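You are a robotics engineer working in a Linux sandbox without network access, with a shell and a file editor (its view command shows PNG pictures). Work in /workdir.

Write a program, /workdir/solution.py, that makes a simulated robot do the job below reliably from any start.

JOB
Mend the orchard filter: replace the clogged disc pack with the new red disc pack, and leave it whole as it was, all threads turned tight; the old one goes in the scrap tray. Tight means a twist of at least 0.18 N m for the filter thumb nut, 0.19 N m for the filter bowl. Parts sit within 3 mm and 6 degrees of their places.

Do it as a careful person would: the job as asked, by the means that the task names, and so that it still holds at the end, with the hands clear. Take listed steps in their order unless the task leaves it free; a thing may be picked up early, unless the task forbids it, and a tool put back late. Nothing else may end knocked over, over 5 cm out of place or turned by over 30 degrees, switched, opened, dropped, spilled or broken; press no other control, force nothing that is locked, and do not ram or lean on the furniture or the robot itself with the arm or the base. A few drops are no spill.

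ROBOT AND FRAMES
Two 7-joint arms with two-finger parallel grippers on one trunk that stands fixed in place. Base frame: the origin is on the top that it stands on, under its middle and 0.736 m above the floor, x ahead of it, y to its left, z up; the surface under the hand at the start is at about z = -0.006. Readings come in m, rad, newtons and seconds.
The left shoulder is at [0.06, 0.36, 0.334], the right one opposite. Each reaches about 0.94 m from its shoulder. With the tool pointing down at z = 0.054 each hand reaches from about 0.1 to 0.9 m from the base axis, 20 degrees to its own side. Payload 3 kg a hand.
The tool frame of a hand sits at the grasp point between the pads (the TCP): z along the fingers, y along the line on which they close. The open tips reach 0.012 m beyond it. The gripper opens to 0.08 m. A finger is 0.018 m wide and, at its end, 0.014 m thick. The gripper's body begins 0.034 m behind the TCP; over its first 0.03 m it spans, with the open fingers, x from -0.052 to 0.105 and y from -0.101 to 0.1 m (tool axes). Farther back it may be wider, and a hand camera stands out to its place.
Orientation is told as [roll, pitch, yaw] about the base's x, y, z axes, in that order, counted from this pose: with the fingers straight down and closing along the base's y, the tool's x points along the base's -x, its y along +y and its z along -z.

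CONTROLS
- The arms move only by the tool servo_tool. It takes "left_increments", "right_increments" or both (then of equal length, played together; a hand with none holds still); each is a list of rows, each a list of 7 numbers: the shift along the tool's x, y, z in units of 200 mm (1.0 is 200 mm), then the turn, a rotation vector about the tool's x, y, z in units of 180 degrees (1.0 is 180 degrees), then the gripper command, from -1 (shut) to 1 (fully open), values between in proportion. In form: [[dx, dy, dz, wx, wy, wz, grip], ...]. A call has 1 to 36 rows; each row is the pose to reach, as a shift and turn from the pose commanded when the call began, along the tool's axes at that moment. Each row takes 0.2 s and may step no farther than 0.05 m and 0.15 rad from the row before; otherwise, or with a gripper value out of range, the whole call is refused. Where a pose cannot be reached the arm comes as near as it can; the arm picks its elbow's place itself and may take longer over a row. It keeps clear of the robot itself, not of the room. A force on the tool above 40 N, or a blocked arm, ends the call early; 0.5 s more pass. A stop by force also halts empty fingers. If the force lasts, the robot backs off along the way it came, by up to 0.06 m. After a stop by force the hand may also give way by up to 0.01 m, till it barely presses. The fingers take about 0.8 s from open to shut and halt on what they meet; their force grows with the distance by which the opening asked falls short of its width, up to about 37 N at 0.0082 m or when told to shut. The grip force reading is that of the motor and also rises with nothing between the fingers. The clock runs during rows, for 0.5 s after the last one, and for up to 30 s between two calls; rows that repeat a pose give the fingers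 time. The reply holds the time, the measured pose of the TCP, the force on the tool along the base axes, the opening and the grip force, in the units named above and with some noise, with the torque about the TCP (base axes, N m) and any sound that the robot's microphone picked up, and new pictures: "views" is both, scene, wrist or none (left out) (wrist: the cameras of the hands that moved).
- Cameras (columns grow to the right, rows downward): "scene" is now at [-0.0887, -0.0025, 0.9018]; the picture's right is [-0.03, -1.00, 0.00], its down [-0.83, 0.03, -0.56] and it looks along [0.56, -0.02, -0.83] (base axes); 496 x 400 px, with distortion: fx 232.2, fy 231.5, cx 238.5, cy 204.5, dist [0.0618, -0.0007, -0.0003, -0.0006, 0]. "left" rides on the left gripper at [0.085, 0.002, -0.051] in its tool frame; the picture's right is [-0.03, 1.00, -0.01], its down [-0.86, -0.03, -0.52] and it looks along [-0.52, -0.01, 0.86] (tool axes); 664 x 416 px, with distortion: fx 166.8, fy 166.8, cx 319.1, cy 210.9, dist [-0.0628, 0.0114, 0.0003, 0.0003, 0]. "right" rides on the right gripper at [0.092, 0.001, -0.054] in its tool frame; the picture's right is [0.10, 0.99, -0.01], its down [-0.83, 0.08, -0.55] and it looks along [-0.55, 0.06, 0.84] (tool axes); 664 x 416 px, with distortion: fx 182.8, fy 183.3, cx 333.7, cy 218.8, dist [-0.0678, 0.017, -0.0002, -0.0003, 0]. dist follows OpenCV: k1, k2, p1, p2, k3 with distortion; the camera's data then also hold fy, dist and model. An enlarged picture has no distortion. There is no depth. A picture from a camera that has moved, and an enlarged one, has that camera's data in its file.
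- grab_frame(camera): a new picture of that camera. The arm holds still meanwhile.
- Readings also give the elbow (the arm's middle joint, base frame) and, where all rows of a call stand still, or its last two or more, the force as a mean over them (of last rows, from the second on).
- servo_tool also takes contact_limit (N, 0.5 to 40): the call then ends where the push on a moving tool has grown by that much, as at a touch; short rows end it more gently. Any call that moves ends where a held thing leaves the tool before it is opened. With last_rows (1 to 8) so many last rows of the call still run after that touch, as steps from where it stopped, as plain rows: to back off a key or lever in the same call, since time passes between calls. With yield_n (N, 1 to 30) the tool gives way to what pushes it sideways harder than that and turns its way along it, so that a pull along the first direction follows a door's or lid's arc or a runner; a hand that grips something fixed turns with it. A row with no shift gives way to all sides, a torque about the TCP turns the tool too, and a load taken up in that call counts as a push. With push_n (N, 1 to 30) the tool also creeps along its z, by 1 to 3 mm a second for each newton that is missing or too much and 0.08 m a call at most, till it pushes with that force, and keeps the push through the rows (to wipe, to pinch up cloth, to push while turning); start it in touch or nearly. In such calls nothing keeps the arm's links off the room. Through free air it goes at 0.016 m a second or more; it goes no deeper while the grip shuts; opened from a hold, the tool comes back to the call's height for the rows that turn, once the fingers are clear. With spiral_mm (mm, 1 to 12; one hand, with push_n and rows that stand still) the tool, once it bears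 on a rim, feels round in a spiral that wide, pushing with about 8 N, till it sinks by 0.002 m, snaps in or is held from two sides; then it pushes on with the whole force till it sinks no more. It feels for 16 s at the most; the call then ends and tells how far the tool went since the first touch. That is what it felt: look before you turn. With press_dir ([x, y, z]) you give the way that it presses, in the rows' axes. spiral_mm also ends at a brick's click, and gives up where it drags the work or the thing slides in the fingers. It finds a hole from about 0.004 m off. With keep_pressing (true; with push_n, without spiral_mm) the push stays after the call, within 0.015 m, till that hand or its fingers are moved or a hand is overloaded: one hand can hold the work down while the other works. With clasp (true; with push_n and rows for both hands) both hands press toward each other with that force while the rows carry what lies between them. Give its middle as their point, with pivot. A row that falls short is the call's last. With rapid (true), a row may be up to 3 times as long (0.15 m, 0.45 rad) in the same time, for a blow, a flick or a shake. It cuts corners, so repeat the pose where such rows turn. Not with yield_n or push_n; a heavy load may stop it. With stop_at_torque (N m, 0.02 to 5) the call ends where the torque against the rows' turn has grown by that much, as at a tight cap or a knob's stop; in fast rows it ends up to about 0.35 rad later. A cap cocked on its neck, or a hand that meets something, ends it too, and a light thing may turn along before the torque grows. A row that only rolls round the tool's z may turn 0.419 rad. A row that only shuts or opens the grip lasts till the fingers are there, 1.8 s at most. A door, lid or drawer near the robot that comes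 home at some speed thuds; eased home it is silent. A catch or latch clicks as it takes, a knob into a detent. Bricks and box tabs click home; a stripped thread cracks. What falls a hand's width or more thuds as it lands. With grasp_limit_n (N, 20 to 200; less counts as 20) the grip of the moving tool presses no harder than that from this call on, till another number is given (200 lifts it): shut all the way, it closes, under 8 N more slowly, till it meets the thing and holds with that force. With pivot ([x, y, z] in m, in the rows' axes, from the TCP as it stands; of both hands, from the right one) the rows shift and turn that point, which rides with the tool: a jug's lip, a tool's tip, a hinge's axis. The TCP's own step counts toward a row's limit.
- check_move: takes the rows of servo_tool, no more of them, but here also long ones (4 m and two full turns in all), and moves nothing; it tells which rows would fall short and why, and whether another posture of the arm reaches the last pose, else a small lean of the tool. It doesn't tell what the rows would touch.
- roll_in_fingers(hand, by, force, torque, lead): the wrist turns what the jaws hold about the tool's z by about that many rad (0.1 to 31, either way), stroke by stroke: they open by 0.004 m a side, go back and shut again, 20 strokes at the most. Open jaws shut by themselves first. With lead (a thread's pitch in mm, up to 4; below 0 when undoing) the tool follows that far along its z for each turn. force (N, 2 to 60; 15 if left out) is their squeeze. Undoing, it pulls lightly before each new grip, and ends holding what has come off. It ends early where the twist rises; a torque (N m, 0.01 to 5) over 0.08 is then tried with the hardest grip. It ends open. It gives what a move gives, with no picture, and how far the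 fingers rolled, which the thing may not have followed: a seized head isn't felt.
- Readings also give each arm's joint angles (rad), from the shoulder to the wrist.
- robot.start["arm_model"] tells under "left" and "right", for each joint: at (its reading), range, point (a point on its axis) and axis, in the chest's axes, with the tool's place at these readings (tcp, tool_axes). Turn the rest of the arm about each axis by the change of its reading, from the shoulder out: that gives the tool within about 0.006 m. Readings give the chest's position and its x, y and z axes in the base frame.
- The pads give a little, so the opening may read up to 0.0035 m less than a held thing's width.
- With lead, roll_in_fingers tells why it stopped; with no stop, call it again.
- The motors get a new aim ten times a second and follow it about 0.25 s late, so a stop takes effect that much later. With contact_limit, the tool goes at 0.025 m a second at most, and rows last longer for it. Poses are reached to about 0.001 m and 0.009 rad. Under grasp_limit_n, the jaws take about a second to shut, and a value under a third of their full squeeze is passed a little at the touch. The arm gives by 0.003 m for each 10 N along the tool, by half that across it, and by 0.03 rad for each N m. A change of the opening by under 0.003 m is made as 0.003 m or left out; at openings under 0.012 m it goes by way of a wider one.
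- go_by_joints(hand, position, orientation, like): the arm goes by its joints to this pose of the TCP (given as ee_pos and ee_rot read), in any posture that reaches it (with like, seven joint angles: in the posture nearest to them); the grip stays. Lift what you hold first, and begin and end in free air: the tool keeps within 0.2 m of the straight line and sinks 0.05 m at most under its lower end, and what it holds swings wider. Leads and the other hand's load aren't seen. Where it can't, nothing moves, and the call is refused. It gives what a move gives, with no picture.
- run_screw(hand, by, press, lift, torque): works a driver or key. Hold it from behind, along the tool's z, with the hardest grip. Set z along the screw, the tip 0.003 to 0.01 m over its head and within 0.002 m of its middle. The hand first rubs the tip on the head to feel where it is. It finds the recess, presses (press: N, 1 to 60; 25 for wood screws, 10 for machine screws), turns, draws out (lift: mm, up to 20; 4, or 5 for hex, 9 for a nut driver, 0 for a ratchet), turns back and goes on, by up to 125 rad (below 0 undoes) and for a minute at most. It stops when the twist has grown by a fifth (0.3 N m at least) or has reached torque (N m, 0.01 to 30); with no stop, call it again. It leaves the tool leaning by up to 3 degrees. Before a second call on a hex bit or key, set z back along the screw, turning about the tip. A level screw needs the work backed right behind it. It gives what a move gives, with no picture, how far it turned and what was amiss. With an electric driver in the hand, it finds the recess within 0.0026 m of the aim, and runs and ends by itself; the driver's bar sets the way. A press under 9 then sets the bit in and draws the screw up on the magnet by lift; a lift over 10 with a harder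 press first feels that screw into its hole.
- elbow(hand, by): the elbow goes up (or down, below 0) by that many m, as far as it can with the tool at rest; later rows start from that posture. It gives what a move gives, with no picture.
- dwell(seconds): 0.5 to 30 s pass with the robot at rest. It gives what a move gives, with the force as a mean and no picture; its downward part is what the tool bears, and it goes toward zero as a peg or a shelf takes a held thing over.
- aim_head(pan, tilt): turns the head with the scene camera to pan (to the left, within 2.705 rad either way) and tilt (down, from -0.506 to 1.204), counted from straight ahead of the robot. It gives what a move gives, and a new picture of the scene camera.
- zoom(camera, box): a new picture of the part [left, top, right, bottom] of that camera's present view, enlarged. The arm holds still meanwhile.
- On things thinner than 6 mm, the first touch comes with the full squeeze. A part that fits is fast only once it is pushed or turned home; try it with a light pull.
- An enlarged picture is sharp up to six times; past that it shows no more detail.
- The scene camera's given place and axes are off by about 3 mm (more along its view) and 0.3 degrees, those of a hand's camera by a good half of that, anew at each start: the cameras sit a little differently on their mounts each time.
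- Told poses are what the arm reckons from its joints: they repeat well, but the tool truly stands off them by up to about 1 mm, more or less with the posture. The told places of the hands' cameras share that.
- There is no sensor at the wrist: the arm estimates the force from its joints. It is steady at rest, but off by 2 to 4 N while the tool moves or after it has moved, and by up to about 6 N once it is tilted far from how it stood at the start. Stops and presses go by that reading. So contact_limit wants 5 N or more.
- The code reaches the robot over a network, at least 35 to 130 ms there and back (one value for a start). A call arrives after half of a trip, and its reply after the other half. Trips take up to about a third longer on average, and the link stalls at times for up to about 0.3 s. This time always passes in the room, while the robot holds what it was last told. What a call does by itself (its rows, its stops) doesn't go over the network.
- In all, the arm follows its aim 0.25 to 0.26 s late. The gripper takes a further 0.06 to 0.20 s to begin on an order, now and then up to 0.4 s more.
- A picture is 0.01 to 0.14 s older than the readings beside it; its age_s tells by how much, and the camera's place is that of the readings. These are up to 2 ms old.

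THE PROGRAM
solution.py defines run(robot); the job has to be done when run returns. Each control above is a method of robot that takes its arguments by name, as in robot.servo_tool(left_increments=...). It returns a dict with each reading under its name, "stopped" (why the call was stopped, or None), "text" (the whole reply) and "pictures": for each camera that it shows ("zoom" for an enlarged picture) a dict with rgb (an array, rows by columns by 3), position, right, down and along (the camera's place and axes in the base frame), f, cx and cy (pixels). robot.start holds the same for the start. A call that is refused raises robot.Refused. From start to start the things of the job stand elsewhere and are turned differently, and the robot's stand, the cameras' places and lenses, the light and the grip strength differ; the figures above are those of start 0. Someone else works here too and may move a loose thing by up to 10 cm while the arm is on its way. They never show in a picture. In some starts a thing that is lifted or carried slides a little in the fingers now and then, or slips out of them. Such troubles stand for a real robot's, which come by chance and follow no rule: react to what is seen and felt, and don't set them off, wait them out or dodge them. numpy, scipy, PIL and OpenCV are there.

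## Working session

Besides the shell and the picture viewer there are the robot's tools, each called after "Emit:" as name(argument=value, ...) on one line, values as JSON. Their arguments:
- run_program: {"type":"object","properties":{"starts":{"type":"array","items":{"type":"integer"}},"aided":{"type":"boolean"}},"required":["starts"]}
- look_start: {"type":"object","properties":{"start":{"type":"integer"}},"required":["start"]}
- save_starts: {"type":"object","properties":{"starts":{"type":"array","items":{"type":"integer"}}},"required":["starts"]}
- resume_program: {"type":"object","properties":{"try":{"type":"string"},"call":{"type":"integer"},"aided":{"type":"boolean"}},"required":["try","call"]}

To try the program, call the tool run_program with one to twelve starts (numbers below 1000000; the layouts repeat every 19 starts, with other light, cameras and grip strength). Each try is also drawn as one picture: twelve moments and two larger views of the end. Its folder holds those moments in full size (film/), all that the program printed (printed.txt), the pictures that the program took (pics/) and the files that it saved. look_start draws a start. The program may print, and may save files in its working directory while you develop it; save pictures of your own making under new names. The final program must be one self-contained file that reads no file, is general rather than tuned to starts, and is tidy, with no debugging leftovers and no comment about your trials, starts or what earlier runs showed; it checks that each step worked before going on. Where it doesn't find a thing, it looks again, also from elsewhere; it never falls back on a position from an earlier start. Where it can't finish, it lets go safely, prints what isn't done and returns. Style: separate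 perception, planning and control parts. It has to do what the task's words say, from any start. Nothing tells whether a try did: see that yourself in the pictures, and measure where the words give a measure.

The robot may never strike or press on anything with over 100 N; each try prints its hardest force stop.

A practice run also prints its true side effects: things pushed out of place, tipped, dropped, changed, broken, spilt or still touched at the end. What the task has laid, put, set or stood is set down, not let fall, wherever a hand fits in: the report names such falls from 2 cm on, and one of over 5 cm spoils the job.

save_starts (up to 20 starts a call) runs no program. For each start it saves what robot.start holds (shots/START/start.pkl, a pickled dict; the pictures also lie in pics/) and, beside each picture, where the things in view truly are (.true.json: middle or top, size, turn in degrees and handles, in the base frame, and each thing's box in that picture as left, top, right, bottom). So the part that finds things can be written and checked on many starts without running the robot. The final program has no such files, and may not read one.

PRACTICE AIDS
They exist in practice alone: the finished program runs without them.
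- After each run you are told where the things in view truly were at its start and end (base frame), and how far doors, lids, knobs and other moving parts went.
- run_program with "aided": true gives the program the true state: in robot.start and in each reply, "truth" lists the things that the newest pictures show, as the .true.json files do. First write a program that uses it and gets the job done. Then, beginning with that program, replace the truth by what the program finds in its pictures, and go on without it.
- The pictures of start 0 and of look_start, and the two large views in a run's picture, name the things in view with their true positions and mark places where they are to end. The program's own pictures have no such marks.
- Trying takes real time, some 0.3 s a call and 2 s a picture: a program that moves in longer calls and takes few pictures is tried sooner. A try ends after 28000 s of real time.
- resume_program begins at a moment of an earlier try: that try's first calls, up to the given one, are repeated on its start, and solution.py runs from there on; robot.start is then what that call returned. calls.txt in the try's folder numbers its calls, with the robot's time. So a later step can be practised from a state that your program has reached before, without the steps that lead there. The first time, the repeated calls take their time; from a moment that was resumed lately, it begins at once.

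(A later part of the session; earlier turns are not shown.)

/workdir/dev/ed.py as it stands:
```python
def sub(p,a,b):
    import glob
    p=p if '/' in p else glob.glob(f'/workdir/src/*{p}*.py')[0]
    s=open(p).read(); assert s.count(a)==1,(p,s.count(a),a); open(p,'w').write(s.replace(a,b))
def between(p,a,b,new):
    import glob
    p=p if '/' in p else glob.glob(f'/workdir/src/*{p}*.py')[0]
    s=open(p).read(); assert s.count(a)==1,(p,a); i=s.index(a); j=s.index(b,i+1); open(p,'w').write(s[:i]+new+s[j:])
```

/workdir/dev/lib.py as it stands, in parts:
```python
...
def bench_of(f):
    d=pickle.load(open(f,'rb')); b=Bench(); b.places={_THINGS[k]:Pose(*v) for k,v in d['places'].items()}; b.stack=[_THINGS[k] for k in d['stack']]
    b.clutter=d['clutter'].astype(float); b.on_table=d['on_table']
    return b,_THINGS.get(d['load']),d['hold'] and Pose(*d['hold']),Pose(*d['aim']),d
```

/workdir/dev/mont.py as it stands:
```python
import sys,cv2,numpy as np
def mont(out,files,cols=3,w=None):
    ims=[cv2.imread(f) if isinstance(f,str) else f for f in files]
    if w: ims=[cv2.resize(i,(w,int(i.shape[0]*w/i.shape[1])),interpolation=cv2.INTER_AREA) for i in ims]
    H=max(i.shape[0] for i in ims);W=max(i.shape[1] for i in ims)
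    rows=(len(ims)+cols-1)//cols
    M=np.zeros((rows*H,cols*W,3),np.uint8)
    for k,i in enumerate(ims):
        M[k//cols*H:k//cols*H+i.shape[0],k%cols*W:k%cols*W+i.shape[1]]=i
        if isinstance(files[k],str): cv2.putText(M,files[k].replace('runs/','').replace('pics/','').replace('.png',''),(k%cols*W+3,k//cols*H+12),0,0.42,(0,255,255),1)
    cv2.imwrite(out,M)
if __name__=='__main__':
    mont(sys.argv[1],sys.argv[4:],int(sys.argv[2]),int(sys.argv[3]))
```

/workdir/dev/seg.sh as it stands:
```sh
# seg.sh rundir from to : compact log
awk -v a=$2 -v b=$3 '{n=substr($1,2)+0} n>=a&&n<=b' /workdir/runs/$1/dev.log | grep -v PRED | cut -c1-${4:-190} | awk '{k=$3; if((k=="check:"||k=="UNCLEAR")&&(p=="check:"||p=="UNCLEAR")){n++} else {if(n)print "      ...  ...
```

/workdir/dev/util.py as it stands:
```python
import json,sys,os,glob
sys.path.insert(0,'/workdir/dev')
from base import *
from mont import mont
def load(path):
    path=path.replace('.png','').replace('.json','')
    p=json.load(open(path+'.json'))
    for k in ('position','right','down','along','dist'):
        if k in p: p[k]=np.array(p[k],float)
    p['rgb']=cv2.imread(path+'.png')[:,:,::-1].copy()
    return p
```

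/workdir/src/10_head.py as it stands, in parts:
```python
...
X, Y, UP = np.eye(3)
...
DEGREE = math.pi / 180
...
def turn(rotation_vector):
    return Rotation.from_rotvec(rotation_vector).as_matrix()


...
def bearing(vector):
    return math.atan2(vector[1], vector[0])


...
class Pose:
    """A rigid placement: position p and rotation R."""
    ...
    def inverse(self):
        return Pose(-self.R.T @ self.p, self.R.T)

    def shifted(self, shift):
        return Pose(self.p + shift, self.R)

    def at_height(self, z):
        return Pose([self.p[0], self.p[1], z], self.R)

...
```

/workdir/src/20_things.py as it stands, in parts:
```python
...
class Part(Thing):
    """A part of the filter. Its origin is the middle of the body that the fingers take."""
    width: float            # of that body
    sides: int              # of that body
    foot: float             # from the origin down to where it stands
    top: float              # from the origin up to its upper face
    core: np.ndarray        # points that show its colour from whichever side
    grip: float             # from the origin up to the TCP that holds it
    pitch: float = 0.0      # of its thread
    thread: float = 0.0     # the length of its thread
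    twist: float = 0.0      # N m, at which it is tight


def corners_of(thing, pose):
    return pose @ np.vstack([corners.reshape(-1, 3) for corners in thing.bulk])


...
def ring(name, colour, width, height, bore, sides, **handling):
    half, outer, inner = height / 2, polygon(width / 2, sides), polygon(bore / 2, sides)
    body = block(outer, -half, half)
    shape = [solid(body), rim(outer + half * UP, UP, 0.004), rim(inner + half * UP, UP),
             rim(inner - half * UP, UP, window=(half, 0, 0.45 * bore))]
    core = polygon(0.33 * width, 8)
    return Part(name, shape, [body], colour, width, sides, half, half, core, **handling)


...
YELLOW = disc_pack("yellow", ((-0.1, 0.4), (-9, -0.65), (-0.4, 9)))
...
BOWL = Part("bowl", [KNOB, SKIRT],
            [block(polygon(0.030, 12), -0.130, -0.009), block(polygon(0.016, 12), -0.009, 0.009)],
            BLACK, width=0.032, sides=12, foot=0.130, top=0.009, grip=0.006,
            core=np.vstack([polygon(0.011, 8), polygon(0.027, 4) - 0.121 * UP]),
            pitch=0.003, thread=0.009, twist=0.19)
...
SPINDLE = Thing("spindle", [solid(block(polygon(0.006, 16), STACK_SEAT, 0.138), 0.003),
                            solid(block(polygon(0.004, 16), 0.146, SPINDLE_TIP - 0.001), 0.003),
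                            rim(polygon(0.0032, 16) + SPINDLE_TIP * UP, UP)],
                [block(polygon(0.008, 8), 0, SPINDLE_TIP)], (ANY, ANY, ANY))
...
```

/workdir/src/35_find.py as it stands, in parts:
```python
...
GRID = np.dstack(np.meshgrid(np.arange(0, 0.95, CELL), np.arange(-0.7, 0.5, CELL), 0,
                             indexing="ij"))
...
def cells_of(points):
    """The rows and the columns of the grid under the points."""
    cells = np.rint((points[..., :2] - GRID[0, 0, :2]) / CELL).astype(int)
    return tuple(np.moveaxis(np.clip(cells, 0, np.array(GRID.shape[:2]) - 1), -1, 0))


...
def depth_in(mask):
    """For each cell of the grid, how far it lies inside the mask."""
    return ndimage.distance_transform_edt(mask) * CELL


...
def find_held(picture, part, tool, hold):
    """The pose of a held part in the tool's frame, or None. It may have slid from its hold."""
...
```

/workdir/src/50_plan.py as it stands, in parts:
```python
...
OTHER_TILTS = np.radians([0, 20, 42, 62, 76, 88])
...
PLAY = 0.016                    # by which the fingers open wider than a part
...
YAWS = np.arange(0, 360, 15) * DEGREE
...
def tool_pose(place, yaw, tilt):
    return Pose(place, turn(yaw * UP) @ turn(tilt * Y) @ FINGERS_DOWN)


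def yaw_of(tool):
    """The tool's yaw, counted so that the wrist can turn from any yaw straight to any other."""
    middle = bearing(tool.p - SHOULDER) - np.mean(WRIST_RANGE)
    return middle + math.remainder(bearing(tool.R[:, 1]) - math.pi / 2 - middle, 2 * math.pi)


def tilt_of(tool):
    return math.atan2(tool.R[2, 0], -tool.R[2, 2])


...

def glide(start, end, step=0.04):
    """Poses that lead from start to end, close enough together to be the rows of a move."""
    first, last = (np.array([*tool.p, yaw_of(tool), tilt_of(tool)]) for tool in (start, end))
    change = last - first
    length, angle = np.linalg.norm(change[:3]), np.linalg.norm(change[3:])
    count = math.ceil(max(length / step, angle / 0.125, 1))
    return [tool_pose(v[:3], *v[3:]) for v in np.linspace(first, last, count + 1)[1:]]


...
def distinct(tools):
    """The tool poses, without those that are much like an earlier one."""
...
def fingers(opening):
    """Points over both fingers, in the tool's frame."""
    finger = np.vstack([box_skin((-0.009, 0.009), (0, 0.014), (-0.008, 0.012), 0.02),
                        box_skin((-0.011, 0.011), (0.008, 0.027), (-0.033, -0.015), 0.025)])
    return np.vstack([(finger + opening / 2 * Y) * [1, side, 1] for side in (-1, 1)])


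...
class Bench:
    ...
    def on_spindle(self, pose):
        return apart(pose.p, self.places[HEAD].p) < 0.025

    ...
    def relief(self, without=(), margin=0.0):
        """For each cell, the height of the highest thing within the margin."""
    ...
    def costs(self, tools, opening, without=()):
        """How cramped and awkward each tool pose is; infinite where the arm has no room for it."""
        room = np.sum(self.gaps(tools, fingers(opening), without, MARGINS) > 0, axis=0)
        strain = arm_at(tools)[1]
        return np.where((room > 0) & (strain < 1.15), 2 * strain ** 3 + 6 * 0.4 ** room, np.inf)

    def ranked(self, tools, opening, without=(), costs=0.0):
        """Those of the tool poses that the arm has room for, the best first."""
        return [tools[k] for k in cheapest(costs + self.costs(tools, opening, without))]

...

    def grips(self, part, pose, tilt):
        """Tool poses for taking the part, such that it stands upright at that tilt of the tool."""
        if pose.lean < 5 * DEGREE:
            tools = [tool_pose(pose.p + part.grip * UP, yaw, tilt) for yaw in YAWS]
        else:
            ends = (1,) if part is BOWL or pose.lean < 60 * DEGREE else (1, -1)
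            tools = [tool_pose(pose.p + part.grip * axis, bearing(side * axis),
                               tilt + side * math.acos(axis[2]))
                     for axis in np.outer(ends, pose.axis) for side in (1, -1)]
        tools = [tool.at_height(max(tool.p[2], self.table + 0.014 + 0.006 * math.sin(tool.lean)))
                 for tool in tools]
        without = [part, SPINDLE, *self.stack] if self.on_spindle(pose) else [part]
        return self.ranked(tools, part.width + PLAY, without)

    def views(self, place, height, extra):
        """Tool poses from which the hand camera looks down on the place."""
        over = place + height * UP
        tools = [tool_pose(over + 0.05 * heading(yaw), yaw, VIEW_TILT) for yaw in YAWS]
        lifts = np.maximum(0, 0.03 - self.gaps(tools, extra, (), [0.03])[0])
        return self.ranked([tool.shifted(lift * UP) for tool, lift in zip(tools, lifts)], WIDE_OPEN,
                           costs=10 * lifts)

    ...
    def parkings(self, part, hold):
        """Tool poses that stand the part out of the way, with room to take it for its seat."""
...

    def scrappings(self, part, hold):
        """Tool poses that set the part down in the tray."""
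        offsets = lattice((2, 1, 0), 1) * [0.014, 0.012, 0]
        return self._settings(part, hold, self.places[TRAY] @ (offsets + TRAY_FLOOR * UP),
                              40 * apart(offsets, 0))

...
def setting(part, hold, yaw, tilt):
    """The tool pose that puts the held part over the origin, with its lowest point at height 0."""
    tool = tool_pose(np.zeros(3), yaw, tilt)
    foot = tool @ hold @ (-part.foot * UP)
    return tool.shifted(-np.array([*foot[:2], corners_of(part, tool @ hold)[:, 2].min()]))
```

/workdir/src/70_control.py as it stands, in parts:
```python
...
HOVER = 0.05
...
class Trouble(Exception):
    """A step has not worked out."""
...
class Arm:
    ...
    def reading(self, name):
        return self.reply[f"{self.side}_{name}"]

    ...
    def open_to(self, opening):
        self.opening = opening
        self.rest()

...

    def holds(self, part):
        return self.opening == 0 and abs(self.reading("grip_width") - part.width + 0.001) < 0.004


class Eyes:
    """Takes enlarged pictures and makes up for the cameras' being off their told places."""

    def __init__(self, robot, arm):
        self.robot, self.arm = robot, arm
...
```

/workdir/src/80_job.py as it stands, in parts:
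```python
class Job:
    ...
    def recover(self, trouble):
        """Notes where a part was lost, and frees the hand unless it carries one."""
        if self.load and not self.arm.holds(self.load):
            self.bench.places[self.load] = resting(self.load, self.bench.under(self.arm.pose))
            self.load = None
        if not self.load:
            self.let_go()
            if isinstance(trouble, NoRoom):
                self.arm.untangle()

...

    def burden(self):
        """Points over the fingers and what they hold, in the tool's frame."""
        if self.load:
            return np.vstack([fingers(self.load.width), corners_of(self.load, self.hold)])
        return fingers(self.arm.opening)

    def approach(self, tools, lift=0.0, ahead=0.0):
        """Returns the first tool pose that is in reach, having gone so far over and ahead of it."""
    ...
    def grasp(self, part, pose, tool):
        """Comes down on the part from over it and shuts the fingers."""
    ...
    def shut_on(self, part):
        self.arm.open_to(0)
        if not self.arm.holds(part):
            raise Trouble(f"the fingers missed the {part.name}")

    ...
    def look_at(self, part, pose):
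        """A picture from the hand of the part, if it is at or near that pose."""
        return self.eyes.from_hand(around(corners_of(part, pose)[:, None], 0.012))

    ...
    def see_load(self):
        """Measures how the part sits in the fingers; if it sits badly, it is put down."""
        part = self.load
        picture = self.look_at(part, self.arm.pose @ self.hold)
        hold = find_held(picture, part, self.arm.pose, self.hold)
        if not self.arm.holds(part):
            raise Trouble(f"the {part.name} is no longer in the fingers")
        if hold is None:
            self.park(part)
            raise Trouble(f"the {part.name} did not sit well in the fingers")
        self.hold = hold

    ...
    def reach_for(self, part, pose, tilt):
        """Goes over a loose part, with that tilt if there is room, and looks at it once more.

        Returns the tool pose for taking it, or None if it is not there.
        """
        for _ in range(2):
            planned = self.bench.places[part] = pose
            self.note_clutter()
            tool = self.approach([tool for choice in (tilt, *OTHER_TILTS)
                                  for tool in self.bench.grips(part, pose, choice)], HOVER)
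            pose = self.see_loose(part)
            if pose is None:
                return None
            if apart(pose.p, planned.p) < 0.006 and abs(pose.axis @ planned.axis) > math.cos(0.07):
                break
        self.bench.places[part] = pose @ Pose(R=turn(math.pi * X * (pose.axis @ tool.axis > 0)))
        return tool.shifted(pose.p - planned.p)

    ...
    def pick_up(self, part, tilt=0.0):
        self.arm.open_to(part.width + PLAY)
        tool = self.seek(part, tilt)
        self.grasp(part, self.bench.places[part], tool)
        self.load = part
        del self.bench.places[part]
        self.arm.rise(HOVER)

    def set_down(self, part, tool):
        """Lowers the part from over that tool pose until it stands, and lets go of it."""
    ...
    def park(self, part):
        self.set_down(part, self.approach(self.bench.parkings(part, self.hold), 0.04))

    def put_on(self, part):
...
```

```bash
cd /workdir && ls runs/039_start1004 | head -80 | tr '\n' ' '; echo; sh dev/seg.sh 039_start1004 525 580 | cut -c1-220; echo ======; sh dev/seg.sh 039_start1005 250 300 | cut -c1-220; ls runs/039_start1004/film runs/039_start1005/film
```

```text
b053.pkl b112.pkl b134.pkl b150.pkl b152.pkl b154.pkl b169.pkl b189.pkl b194.pkl b222.pkl b242.pkl b244.pkl b246.pkl b261.pkl b277.pkl b304.pkl b324.pkl b339.pkl b356.pkl b375.pkl b391.pkl b408.pkl b520.pkl b537.pkl b539.pkl b552.pkl b561.pkl b593.pkl b602.pkl b620.pkl b652.pkl b661.pkl b679.pkl b711.pkl b720.pkl b738.pkl b770.pkl b779.pkl b797.pkl b829.pkl calls.txt dev.log f007_overview.pkl f011_find_pads.pkl f016_find_upright.pkl f020_overview.pkl f026_find_upright.pkl f053_find_held.pkl f064_find_upright.pkl f112_find_held.pkl f122_find_upright.pkl f124_read_packs.pkl f134_find_held.pkl f144_find_upright.pkl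 f150_find_held.pkl f159_find_loose.pkl f163_find_loose.pkl f169_find_held.pkl f179_find_upright.pkl f189_find_held.pkl f199_find_upright.pkl f209_find_held.pkl f216_find_loose.pkl f222_overview.pkl f228_find_loose.pkl f232_find_loose.pkl f242_find_held.pkl f251_find_loose.pkl f255_find_loose.pkl f261_find_held.pkl f265_find_spindle.pkl f268_find_held.pkl f277_find_upright.pkl f282_find_loose.pkl f286_find_loose.pkl f290_overview.pkl f294_find_loose.pkl f298_find_loose.pkl f304_find_held.pkl f308_find_upright.pkl 
[525 737]    find_loose bowl [0.82, 0.61] off [  0.    0.2 129.3] lean 0.0 ERR [ 0.7  0.1 -0.4] lean 0.0/0 4.8s
[527 747]    at [ 741. -280.  134.] yaw 0 tilt 0 gaps [20. 20. 12. 12.] q [ 0.1  0.6  0.   1.6 -0.   0.9  0.1]
[529 748]    find_loose bowl [0.84, 0.57] off [ -0.9   0.2 130.5] lean 0.0 ERR [-0.1  0.3  0.1] lean 0.0/0 4.9s
[537 762]     servo_tool stopped in row 3 (right hand): the held thing left the tool; the commanded pose is now the measured one z 184.4 F [-0.8 -0.5 -0.2] Tz 0.02 w 0.0
[537 762] TROUBLE a part slipped out of the fingers
[539 764] install bowl
[539 764] pick_up bowl
[542 770]    at [ 715. -237.  228.] yaw 120 tilt 30 gaps [165. 165. 131. 131.] q [ 0.2  0.4  0.2  1.9 -0.7  1.  -1.2]
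[544 771]    find_loose bowl [0.19, 0.33] NONE 4.6s
[546 777]    at [ 715. -237.  258.] yaw 120 tilt 30 gaps [190. 190. 171. 171.] q [ 0.1  0.4  0.2  1.8 -0.7  1.  -1.4]
[550 782]    at [ 801. -155.  228.] yaw 165 tilt 30 gaps [177. 171. 156. 147.] q [ 0.1  0.4  0.3  1.9 -0.8  0.5 -1.9]
[552 783]    find_loose bowl [0.2, 0.83] off [-0.3  1.  27.9] lean 89.0 ERR [0.4 0.3 0.3] lean 89.0/91 4.7s
[552 783] TROUBLE the arm has no room to get there
[555 795]    at [ 400. -600.  420.] yaw 0 tilt 0 gaps [170. 170. 170. 170.] q [-0.5 -0.5 -0.1  2.3 -0.   1.3 -0.6]
[559 812]    at [ 800. -153.  228.] yaw 165 tilt 30 gaps [177. 171. 156. 147.] q [ 0.1  0.4  0.3  1.9 -0.8  0.5 -1.9]
[561 813]    find_loose bowl [0.16, 0.86] off [ 0.5 -1.4 28.3] lean 88.9 ERR [ 0.3 -0.1  0.8] lean 88.9/91 4.9s
[561 813] TROUBLE the arm has no room to get there
[563 821]    at [471.  17. 228.] yaw 120 tilt 30 gaps [182. 182. 182. 173.] q [ 0.7  0.4  0.4  1.8 -0.6  1.3 -0.7]
[565 822]    find_loose bowl [0.39, 0.44] NONE 4.6s
[567 828]    at [407.  19. 228.] yaw 120 tilt 30 gaps [192. 178. 140. 132.] q [ 0.7  0.3  0.5  1.9 -0.6  1.3 -0.7]
[569 829]    find_loose bowl [0.65, 0.75] off [-15.9  -0.5 145.7] lean 14.2 ERR [-385.9  172.3   58.4] lean 14.2/91 4.9s
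[571 838]    at [ 550. -250.  260.] yaw 90 tilt 30 gaps [196. 153.  56.  16.] q [ 0.3  0.1  0.1  2.2 -0.5  1.2 -0.9]
[575 843]    at [565. -15. 260.] yaw 135 tilt 30 gaps [208. 205. 200. 191.] q [ 0.4  0.3  0.3  1.9 -0.7  1.  -1.2]
[579 849]    at [ 355. -257.  328.] yaw 60 tilt 30 gaps [67. 62. 62. 62.] q [ 0.3 -0.4  0.2  2.5 -0.2  1.5 -0.5]
======
[250 415]    at [ 401. -300.   10.] yaw 30 tilt 42 gaps [ 7.  7.  6. -9.] q [ 0.3  0.4 -0.1  2.4 -0.2  1.1 -0.1]
[252 416]    find_loose yellow disc pack [0.91, 0.95] off [-0.5 -0.1 11. ] lean 0.0 ERR [-0.6  0.2  0.3] lean 0.0/0 1.4s
[259 426]    find_held yellow disc pack [0.85] hold [-5.5 -0.   6. ] tilt 43.3 (was [-5.7  0.   6.1] 41.9) ERR [0.5 0.1 0. ] lean 1.5/0 0.1s
[259 426] put_on yellow disc pack
[261 429]     servo_tool stopped in row 11 (right hand): the held thing left the tool; the commanded pose is now the measured one z 195.7 F [-1.4 -0.3  1.1] Tz 0.32 w 0.0025
[261 429] TROUBLE a part slipped out of the fingers
[263 432] install yellow disc pack
[266 435]    at [438. -33.  99.] yaw 105 tilt 42 gaps [47. 47. 47. 28.] q [ 0.7  0.3  0.2  2.1 -0.6  1.3 -0.6]
[268 436]    find_upright yellow disc pack [0.96] NONE 0.1s
[268 436] pick_up yellow disc pack
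[272 444]    at [ 440. -125.  101.] yaw -60 tilt 30 gaps [84. 84. 51. 51.] q [ 0.4  0.2 -0.   2.4  0.8  0.8  0.7]
[274 445]    find_loose yellow disc pack [0.27, 0.38] NONE 1.2s
[277 454]    at [402. -34. 250.] yaw 105 tilt 30 gaps [164. 164. 163. 128.] q [ 0.6  0.1  0.3  2.2 -0.5  1.3 -0.7]
[281 460]    at [ 389. -189.  101.] yaw -15 tilt 30 gaps [73. 73. 63. 45.] q [ 0.4  0.3 -0.1  2.4  0.3  1.   0.3]
[283 461]    find_loose yellow disc pack [0.31, 0.88] off [-0.7  1.2 16.6] lean 89.0 ERR [-0.7 -0.7 -4.5] lean 89.0/90 1.4s
[283 461] TROUBLE the arm has no room to get there
[286 469]    at [ 400. -600.  420.] yaw 0 tilt 0 gaps [178. 178. 178. 178.] q [ 0.1 -0.6 -0.6  2.3 -0.3  1.3 -0.3]
[290 475]    at [ 395. -188.  101.] yaw -15 tilt 30 gaps [73. 73. 63. 55.] q [ 0.3  0.3 -0.   2.4  0.3  1.   0.3]
[292 476]    find_loose yellow disc pack [0.29, 0.92] off [-5.6  0.6 19.3] lean 89.8 ERR [-0.1 -0.3 -1.8] lean 89.8/90 1.4s
[292 476] TROUBLE the arm has no room to get there
[295 484]    at [415.  92. 101.] yaw 120 tilt 30 gaps [87. 66. 36. 13.] q [ 0.8  0.6  0.3  1.8 -0.7  1.2 -0.6]
[297 485]    find_loose yellow disc pack [0.26, 0.58] NONE 1.3s
[299 491]    at [515. -97. 101.] yaw 15 tilt 30 gaps [98. 98. 85. 74.] q [0.4 0.7 0.  1.7 0.1 1.3 0.2]
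runs/039_start1004/film:
00_0s.png
01_50s.png
02_88s.png
03_145s.png
04_210s.png
05_327s.png
06_453s.png
07_662s.png
08_776s.png
09_959s.png
10_1121s.png
11_1320s.png

runs/039_start1005/film:
00_0s.png
01_34s.png
02_70s.png
03_124s.png
04_179s.png
05_251s.png
06_354s.png
07_485s.png
08_642s.png
09_795s.png
10_933s.png
11_1060s.png
```

```bash
cd /workdir && cat src/35_find.py
```

```text
CELL = 0.005
GRID = np.dstack(np.meshgrid(np.arange(0, 0.95, CELL), np.arange(-0.7, 0.5, CELL), 0,
                             indexing="ij"))
IN_FRONT = GRID[..., 0] > 0.14      # of the robot's own body
TABLE_AREA = rectangle(0.83, 1.02) + [0.465, -0.09, 0]
TALLEST = 0.28      # of the things on the table that are no part of the job


def cells_of(points):
    """The rows and the columns of the grid under the points."""
    cells = np.rint((points[..., :2] - GRID[0, 0, :2]) / CELL).astype(int)
    return tuple(np.moveaxis(np.clip(cells, 0, np.array(GRID.shape[:2]) - 1), -1, 0))


def filled(size, corners):
    """A mask of the convex hull of the corners, which are given as column and row."""
    mask, corners = np.zeros(size, np.uint8), np.rint(corners).astype(np.int32).reshape(-1, 2)
    if len(corners):
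        cv2.fillConvexPoly(mask, cv2.convexHull(corners), 1)
    return mask > 0


def depth_in(mask):
    """For each cell of the grid, how far it lies inside the mask."""
    return ndimage.distance_transform_edt(mask) * CELL


def candidates(picture, thing, stances, spots, slack):
    """For each patch of the spots, the pose that fits best and how well it follows edges."""
    patches = np.round(spots / 0.06) * 0.06
    for patch in np.unique(patches, axis=0):
        pose = search(picture, thing.shape, [pose.shifted(patch) for pose in stances],
                      spots[apart(patches, patch) == 0] - patch, CELL, slack, keep=1).pose
        yield pose, picture.agreement(thing.shape, pose, np.zeros((1, 3)), 0)[0]


class Overview:
    """What one picture of the whole table tells."""

    def __init__(self, picture, table):
        self.picture = picture
        self.ground = GRID + table * UP
        self.bare_pixels = self._bare_pixels()
        self.explained = self.bare_pixels.copy()
        self.bare = self._on_grid(self.bare_pixels)
        self.on_table = depth_in(filled(self.bare.shape, np.argwhere(self.bare)[:, ::-1])) > 0.015

    def _bare_pixels(self):
        """The wide, even patches that have the hue which prevails in front of the robot."""
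        tone = np.log(self.picture.smooth + 5)
        hue = tone - tone.mean(axis=2, keepdims=True)
        slope = np.linalg.norm(np.gradient(tone, axis=(0, 1)), axis=(0, 3))
        front = filled(slope.shape, self.picture.project(rectangle(0.3, 0.8) + 0.45 * X))
        calm = (slope < 0.03) & (front if front.mean() > 0.05 else True)
        off = np.linalg.norm(hue - np.median(hue[calm], axis=0), axis=2)
        even = ndimage.binary_opening(((slope < 0.04) & (off < 0.05))
                                      | ((slope < 0.1) & (off < 0.035)))
        labels, count = ndimage.label(even)
        patches = np.arange(1, count + 1)
        good = ((ndimage.sum(even, labels, patches) > 150)
                & (np.array(ndimage.median(off, labels, patches)) < 0.033))
        return ndimage.binary_dilation(np.isin(labels, patches[good]))

    def _shown_in(self, mask, points):
        pixels = self.picture.project(points)
        return (sample(mask.astype(np.float32), pixels) > 0.5) & self.picture.contains(pixels)

    def _on_grid(self, mask, height=0.0):
        return self._shown_in(mask, self.ground + height * UP)

    def _unexplained(self):
        return self.on_table & ~self._on_grid(self.explained)

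    def explain(self, thing, pose):
        """Marks the pixels that a known thing accounts for."""
        for corners in thing.bulk:
            widened = around(pose @ corners.reshape(-1, 1, 3), 0.012)
            self.explained |= filled(self.explained.shape, self.picture.project(widened))

    def find_flat(self, thing, last=None):
        """The pose of a wide, four-cornered thing, or None.

        It is told by its outline, its colour and the bare table all round it, and is believed more
        readily where it was last seen. The tray is outlined by hue alone, as its shadow is as bold.
        """
        length, width, height = thing.bulk[0][1, 0] * [2, 2, 1]
        face = rim(rectangle(0.75 * length, 0.75 * width) + height * UP, UP).points[None]
        border = rim(rectangle(length + 0.06, width + 0.06) + 0.01 * UP, UP).points[None]
        alike = ndimage.uniform_filter(self.picture.likeness(thing, self.ground + height * UP), 19)
        spots = self.ground[(depth_in(self._unexplained()) > 0.32 * width) & (alike > 0.35)]
        stances = [Pose(R=turn(angle * UP)) for angle in np.arange(0, 180, 5) * DEGREE]
        picture = self.picture.greenness(self.bare_pixels) if thing is TRAY else self.picture
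        best, least = None, 0.3
        for pose, edges in candidates(picture, thing, stances, spots, (0.01, 0.01, 0, 0, 0, 0.1)):
            inside, outside = (self._shown_in(self.bare_pixels, pose @ line).mean()
                               for line in (face, border))
            colour = np.median(self.picture.likeness(thing, pose @ face))
            trust = 1.5 if last and apart(pose.p, last.p) < 0.015 else 1.0
            score = trust * edges * colour * max(0, outside - inside)
            if score > least:
                best, least = pose, score
        return best

    def sightings(self, part, count):
        """The poses in which a loose part most likely stands or lies, by outline and colour."""
        scored = []
        for stances in ([resting(part, 0)], leaning(part, 0, [90])):
            height = stances[0].p[2]
            alike = self.picture.likeness(part, self.ground + height * UP)
            alike = ndimage.uniform_filter(alike * ~self._on_grid(self.bare_pixels, height), 5)
            spots = self.ground[(alike > 0.35) & self.on_table & IN_FRONT]
            found = candidates(self.picture, part, stances, spots, [0.005] * 3 + [0.05, 0.05, 0])
            scored += [(edges * colour_match(self.picture, part, pose), pose)
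                       for pose, edges in found]
        poses = []
        for score, pose in sorted(scored, key=lambda entry: -entry[0]):
            if score > 0.4 and all(apart(pose.p, other.p) > 0.03 for other in poses):
                poses.append(pose)
        return poses[:count]

    def clutter(self):
        """For each cell, the greatest height that an unknown thing there can have."""
        explained = ndimage.binary_closing(self.explained, iterations=3) | self.explained
        heights = np.zeros(self.bare.shape)
        for height in np.arange(0, TALLEST, CELL):
            heights[~self._on_grid(explained, height)] = height + CELL
        return heights * (self.on_table & ~self._on_grid(explained))


def spins(part, pose):
    """The pose in as many turns about its axis as the part's flats call for."""
    count = 4 if part.sides < 20 else 1
    return [pose @ Pose(R=turn(2 * math.pi * k / count / part.sides * UP)) for k in range(count)]


def leaning(part, spot, leans):
    """Poses in which the part rests on the spot, leaning all ways round by these degrees."""
    girth = 2 * math.pi * math.hypot(part.foot, part.width / 2)
    return [resting(part, spot, turn(way)) for lean in np.radians(leans)
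            for way in polygon(lean, max(8, round(girth * math.sin(lean) / 0.008)))]


def colour_match(picture, part, pose):
    return picture.likeness(part, pose @ part.core[None]).mean()


def find_upright(picture, part, guess, reach):
    """The pose of a part that stands upright within reach of the guess, or None."""
    step = reach / 6
    shape = [KNOB] if part is BOWL else part.shape[:2]
    fit = search(picture, shape, spins(part, Pose(guess)), lattice([reach] * 3, step), step,
                 (0.01, 0.01, 0.01, 0, 0, 0.3), keep=6)
    return fit.pose if fit.support > 0.5 and colour_match(picture, part, fit.pose) > 0.3 else None


def find_loose(picture, part, spot):
    """The pose of a part that stands, leans or lies near that spot, or None."""
    shifts = lattice((0.021, 0.021, 0.012), 0.003) + 0.006 * UP
    upright = search(picture, part.shape, spins(part, resting(part, spot)), shifts, 0.003,
                     (0.01, 0.01, 0.01, 0, 0, 0.3), keep=6)
    other = search(picture, part.shape, leaning(part, spot, [12, 30, 60, 90]), shifts, 0.003,
                   (0.01, 0.01, 0.01, 0.3, 0.3, 0.3), keep=10)
    fit = other if other.support > upright.support + 0.05 else upright
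    return fit.pose if fit.support > 0.55 and colour_match(picture, part, fit.pose) > 0.5 else None


def find_held(picture, part, tool, hold):
    """The pose of a held part in the tool's frame, or None. It may have slid from its hold."""
    expected = Pose(hold.p * [1, 0, 1], hold.R)
    for reach, step, tilts in ((0.002, 0.001, [0]), (0.014, 0.001, range(-60, 61, 4))):
        poses = [tool @ Pose(expected.p, turn(tilt * DEGREE * Y) @ expected.R) for tilt in tilts]
        fit = search(picture, part.shape, poses, lattice((reach, 0, reach), step) @ tool.R.T, step,
                     (0.005, 0.0005, 0.005, 0.003, 0.1, 0.1), keep=6)
        if fit.support > 0.6:
            break
    return tool.inverse() @ fit.pose if fit.support > 0.45 else None


def find_spindle(picture, guess):
    """The pose of the bare spindle near the guess, or None."""
    fit = search(picture, SPINDLE.shape, [guess], lattice((0.01, 0.01, 0), 0.0005), 0.0005,
                 (0.005, 0.005, 0, 0, 0, 0))
    return fit.pose if fit.support > 0.55 else None


def find_pads(picture, tool):
    """The pose at which the hand camera sees the open pads, in the tool's frame, or None."""
    fit = search(picture, PADS, [tool], lattice([0.005] * 3, 0.001), 0.001,
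                 [0.003] * 3 + [0.004] * 3)
    return tool.inverse() @ fit.pose if fit.support > 0.8 else None


def read_packs(picture, head):
    """The disc packs on the spindle, from the lowest up, by the colours of their near sides."""
    facing = bearing(picture.pose.p - head.p)
    side = np.array([heading(facing + a) for a in np.linspace(-0.6, 0.6, 9)]) * RED.width / 2
    points = head.p + side + (STACK_SEAT + RED.foot * np.array([1, 3, 5]))[:, None, None] * UP
    alike = {pack: picture.likeness(pack, points).mean(axis=1) for pack in (CLOGGED, YELLOW, BLUE)}
    return max(itertools.permutations(alike),
               key=lambda order: sum(alike[pack][level] for level, pack in enumerate(order)))
```

```bash
cd /workdir && cat > dev/t30.py <<'E'
exec(open('/workdir/dev/lib.py').read())
ims=[]
for run,n,part in (('039_start1004',552,BOWL),('039_start1005',283,YELLOW)):
    b,load_,hold,aim,d=bench_of(f'/workdir/runs/{run}/b{n}.pkl')
    pose=b.places[part]; print(run,pose.p,pose.axis,{t.name:np.round(p.p,3) for t,p in b.places.items()},[t.name for t in b.stack])
    r=b.relief()-b.table
    im=cv2.applyColorMap(np.clip(np.sqrt(np.maximum(r,0)/0.28)*255,0,255).astype(np.uint8),cv2.COLORMAP_JET); im[~b.on_table]//=2
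    im=cv2.resize(im[::-1,::-1],None,fx=3,fy=3,interpolation=0); ims.append(im)
    sc=d['scene'][1]['rgb'][:,:,::-1]; ims.append(cv2.resize(sc,(im.shape[1],im.shape[0])))
cv2.imwrite('/workdir/my/t30.png',np.vstack([np.hstack(ims[:2]),np.hstack(ims[2:])]))
E
python3 dev/t30.py
```

```text
039_start1004 [ 0.8494 -0.1672  0.0263] [ 0.6941  0.7196 -0.0175] {'filter': array([ 0.415, -0.022, -0.002]), 'spares board': array([ 0.601, -0.185, -0.002]), 'scrap tray': array([ 0.197,  0.212, -0.002]), 'clogged disc pack': array([0.195, 0.213, 0.016]), 'bowl': array([ 0.849, -0.167,  0.026])} ['red disc pack', 'yellow disc pack', 'blue disc pack', 'collar', 'thumb nut']
039_start1005 [ 0.3403 -0.1747  0.0065] [-0.2946  0.9555  0.0172] {'filter': array([ 0.438, -0.033, -0.01 ]), 'spares board': array([ 0.513, -0.269, -0.011]), 'scrap tray': array([ 0.434,  0.19 , -0.011]), 'bowl': array([ 0.66, -0.42,  0.12]), 'thumb nut': array([ 0.601, -0.099, -0.002]), 'collar': array([ 0.54 ,  0.061, -0.005]), 'blue disc pack': array([ 0.581, -0.02 ,  0.001]), 'clogged disc pack': array([0.442, 0.177, 0.008]), 'yellow disc pack': array([ 0.34 , -0.175,  0.006])} ['red disc pack']
```

View /workdir/my/t30.png

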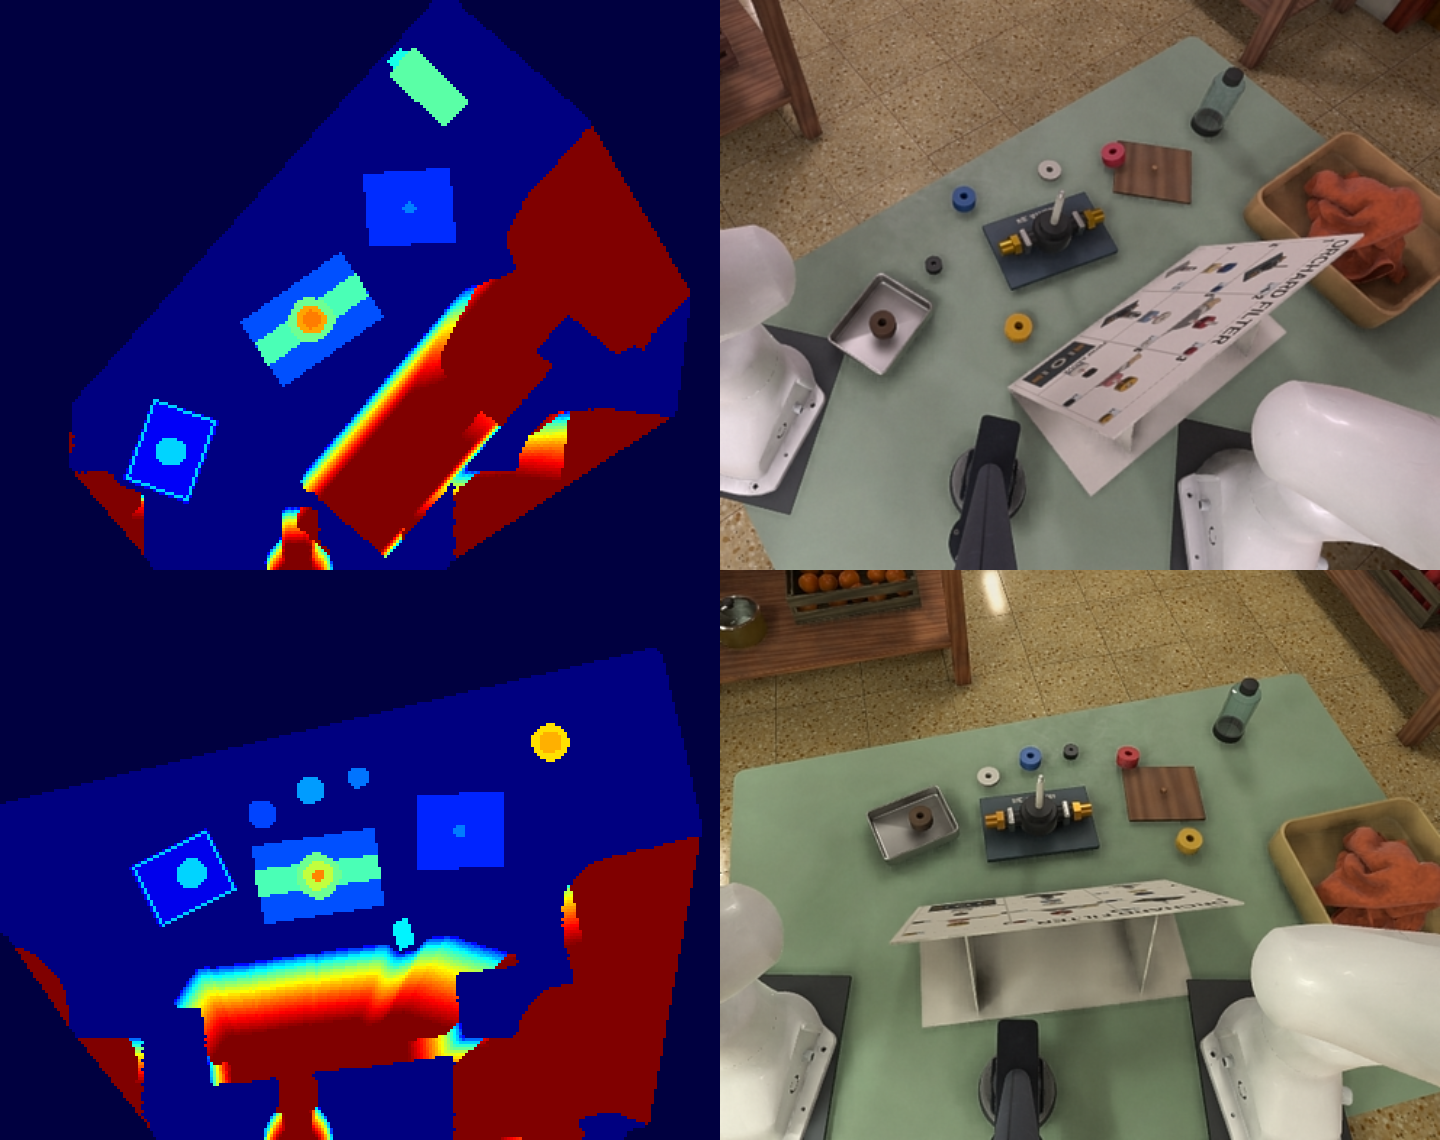

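```bash
cd /workdir && cp -r src my/src_038 && cat dev/ed.py && cat > /tmp/e1.py <<'E'
exec(open('/workdir/dev/ed.py').read())
sub('things','''    sides: int              # of that body
''','''    waist: float            # its width for a makeshift hold, which serves only to move it
    sides: int              # of that body
''')
sub('things','''    width: float            # of that body
    waist: float            # its width for a makeshift hold, which serves only to move it
    sides: int              # of that body
''','''    width: float            # of that body
    sides: int              # of that body
''')
sub('things','''    grip: float             # from the origin up to the TCP that holds it
''','''    waist: float            # its width in a makeshift hold, which serves only to move it
    grip: float             # from the origin up to the TCP that holds it properly
''')
sub('things','half, half, core, **handling)','half, half, core, height, **handling)')
sub('things','foot=0.130, top=0.009, grip=0.006,','foot=0.130, top=0.009, waist=0.058, grip=0.006,')

sub('plan','''def glide(start''','''def is_makeshift(hold):
    """Tells whether a part is held by its faces, or far from its origin."""
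    return abs(hold.axis[1]) > 0.7 or np.linalg.norm(hold.p) > 0.04


def span(part, hold):
    """How far apart the fingers are on a part that is held so."""
    return part.waist if is_makeshift(hold) else part.width


def glide(start''')
between('plan','    def grips(self, part, pose, tilt):','    def views(self','''    def _grips(self, part, pose, tilt):
        if pose.lean < 5 * DEGREE:
            tools = [tool_pose(pose.p + part.grip * UP, yaw, tilt) for yaw in YAWS]
        else:
            ends = (1,) if part is BOWL or pose.lean < 60 * DEGREE else (1, -1)
            tools = [tool_pose(pose.p + part.grip * axis, bearing(side * axis),
                               tilt + side * math.acos(axis[2]))
                     for axis in np.outer(ends, pose.axis) for side in (1, -1)]
        return [tool.at_height(max(tool.p[2], self.table + 0.014 + 0.006 * math.sin(tool.lean)))
                for tool in tools]

    def grips(self, part, pose, tilt):
        """Tool poses for taking the part, such that it stands upright at that tilt of the tool."""
        without = [part, SPINDLE, *self.stack] if self.on_spindle(pose) else [part]
        return self.ranked(self._grips(part, pose, tilt), part.width + PLAY, without)

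    def makeshift_grips(self, part, pose):
        """Tool poses for taking a lying part by its faces, or the lying bowl round its middle."""
        place = pose @ ((part.top - part.foot) / 2 * UP) + 0.004 * UP
        across, tilts = (0, OTHER_TILTS[:1]) if part is BOWL else (math.pi / 2, OTHER_TILTS[:4])
        tools = [tool_pose(place, bearing(side * pose.axis) + across, tilt)
                 for side in (1, -1) for tilt in tilts]
        return self.ranked(tools, part.waist + PLAY, [part]) if pose.lean > 80 * DEGREE else []

''')
sub('plan','''    def scrappings(self''','''    def layings(self, part, hold):
        """Tool poses that lay the part on its side, with room to take it properly from there."""
        free = depth_in(self.on_table & (self.relief() < self.table + 0.001))
        spots = GRID[::8, ::8][free[::8, ::8] > 0.05] + self.table * UP
        tools = [setting(part, hold, yaw, 0).shifted(spot) for yaw in YAWS[::2] for spot in spots]
        tools = [tool for tool in tools if free[cells_of(corners_of(part, tool @ hold))].min() > 0.03]
        if not tools:
            return []
        grips = [grip for tool in tools for grip in self._grips(part, tool @ hold, OTHER_TILTS[3])]
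        taking = self.costs(grips, part.width + PLAY).reshape(len(tools), -1).min(axis=1)
        return self.ranked(tools, part.waist + PLAY, costs=2 * taking)

    def scrappings(self''')

sub('control','''    def holds(self, part):
        return self.opening == 0 and abs(self.reading("grip_width") - part.width + 0.001) < 0.004''','''    def holds(self, width):
        return self.opening == 0 and abs(self.reading("grip_width") - width + 0.001) < 0.004''')
sub('job','if self.load and not self.arm.holds(self.load):','if self.load and not self.holds(self.load):')
sub('job','''    def burden(self):
        """Points over the fingers and what they hold, in the tool's frame."""
        if self.load:
            return np.vstack([fingers(self.load.width), corners_of(self.load, self.hold)])
        return fingers(self.arm.opening)
''','''    def holds(self, part):
        return self.arm.holds(span(part, self.hold))

    def burden(self):
        """Points over the fingers and what they hold, in the tool's frame."""
        points = fingers(self.arm.reading("grip_width"))
        return np.vstack([points, corners_of(self.load, self.hold)]) if self.load else points
''')
sub('job','''        if not self.arm.holds(part):
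            raise Trouble(f"the fingers missed''','''        if not self.holds(part):
            raise Trouble(f"the fingers missed''')
sub('job','''        part = self.load
        picture = self.look_at(part, self.arm.pose @ self.hold)
        hold = find_held(picture, part, self.arm.pose, self.hold)
        if not self.arm.holds(part):
''','''        part, hold = self.load, None
        if not is_makeshift(self.hold):
            picture = self.look_at(part, self.arm.pose @ self.hold)
            hold = find_held(picture, part, self.arm.pose, self.hold)
        if not self.holds(part):
''')
sub('job','''            tool = self.approach([tool for choice in (tilt, *OTHER_TILTS)
                                  for tool in self.bench.grips(part, pose, choice)], HOVER)
''','''            grips = [tool for choice in (tilt, *OTHER_TILTS)
                     for tool in self.bench.grips(part, pose, choice)]
            tool = self.approach(grips + self.bench.makeshift_grips(part, pose), HOVER)
''')
sub('job','''        self.bench.places[part] = pose @ Pose(R=turn(math.pi * X * (pose.axis @ tool.axis > 0)))
''','''        upended = part is not BOWL and pose.axis @ tool.axis > 0
        self.bench.places[part] = pose @ Pose(R=turn(math.pi * X * upended))
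''')
sub('job','''        self.grasp(part, self.bench.places[part], tool)
        self.load = part
''','''        pose = self.bench.places[part]
        if is_makeshift(tool.inverse() @ pose):
            self.arm.open_to(part.waist + PLAY)
        self.grasp(part, pose, tool)
        self.load = part
''')
sub('job','''        self.set_down(part, self.approach(self.bench.parkings(part, self.hold), 0.04))
''','''        choose = self.bench.layings if is_makeshift(self.hold) else self.bench.parkings
        self.set_down(part, self.approach(choose(part, self.hold), 0.04))
''')
E
python3 /tmp/e1.py && grep -n "holds(" src/*.py && awk 'length>100{print FILENAME": "FNR}' src/*.py
cat > dev/t31.py <<'E'
exec(open('/workdir/dev/lib.py').read())
for run,n,part in (('039_start1004',552,BOWL),('039_start1005',283,YELLOW)):
    b,load_,hold,aim,d=bench_of(f'/workdir/runs/{run}/b{n}.pkl')
    pose=b.places[part]
    G=b.makeshift_grips(part,pose); print(run,[(round(yaw_of(t)/DEGREE),round(tilt_of(t)/DEGREE)) for t in G], b.costs(G,part.waist+PLAY,[part]) if G else '')
    if not G: continue
    hold=G[0].inverse()@pose; del b.places[part]; t0=time.time(); L=b.layings(part,hold); print(is_makeshift(hold),len(L),time.time()-t0)
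    for t in list(itertools.islice(distinct(L),5)):
        p=t@hold; print(t.p,round(yaw_of(t)/DEGREE),[[(round(yaw_of(g)/DEGREE),round(tilt_of(g)/DEGREE)) for g in b.grips(part,p,c)] for c in OTHER_TILTS])
E
python3 dev/t31.py
```

```text
def sub(p,a,b):
    import glob
    p=p if '/' in p else glob.glob(f'/workdir/src/*{p}*.py')[0]
    s=open(p).read(); assert s.count(a)==1,(p,s.count(a),a); open(p,'w').write(s.replace(a,b))
def between(p,a,b,new):
    import glob
    p=p if '/' in p else glob.glob(f'/workdir/src/*{p}*.py')[0]
    s=open(p).read(); assert s.count(a)==1,(p,a); i=s.index(a); j=s.index(b,i+1); open(p,'w').write(s[:i]+new+s[j:])
src/70_control.py:145:    def holds(self, width):
src/80_job.py:49:        if self.load and not self.holds(self.load):
src/80_job.py:59:    def holds(self, part):
src/80_job.py:60:        return self.arm.holds(span(part, self.hold))
src/80_job.py:97:        if not self.holds(part):
src/80_job.py:180:        if not self.holds(part):
src/50_plan.py: 333
039_start1004 [(46, 0)] [2.1353]
True 11 0.06596159934997559
[ 0.7798 -0.1853  0.0332] 150 [[], [], [], [(-30, -29)], [(-30, -15)], [(-30, -3)]]
[0.3895 0.14   0.0332] 0 [[], [], [], [(180, -29)], [(180, -15)], [(180, -3)]]
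[ 0.5547 -0.0002  0.0332] -60 [[], [], [], [(120, -29)], [(120, -15)], [(120, -3)]]
[ 0.8198 -0.2253  0.0332] 150 [[], [], [], [(-30, -29)], [(-30, -15)], [(-30, -3)]]
[ 0.7653 -0.1998  0.0332] 120 [[], [], [], [(-60, -29)], [(-60, -15)], [(-60, -3)]]
039_start1005 [] 
```

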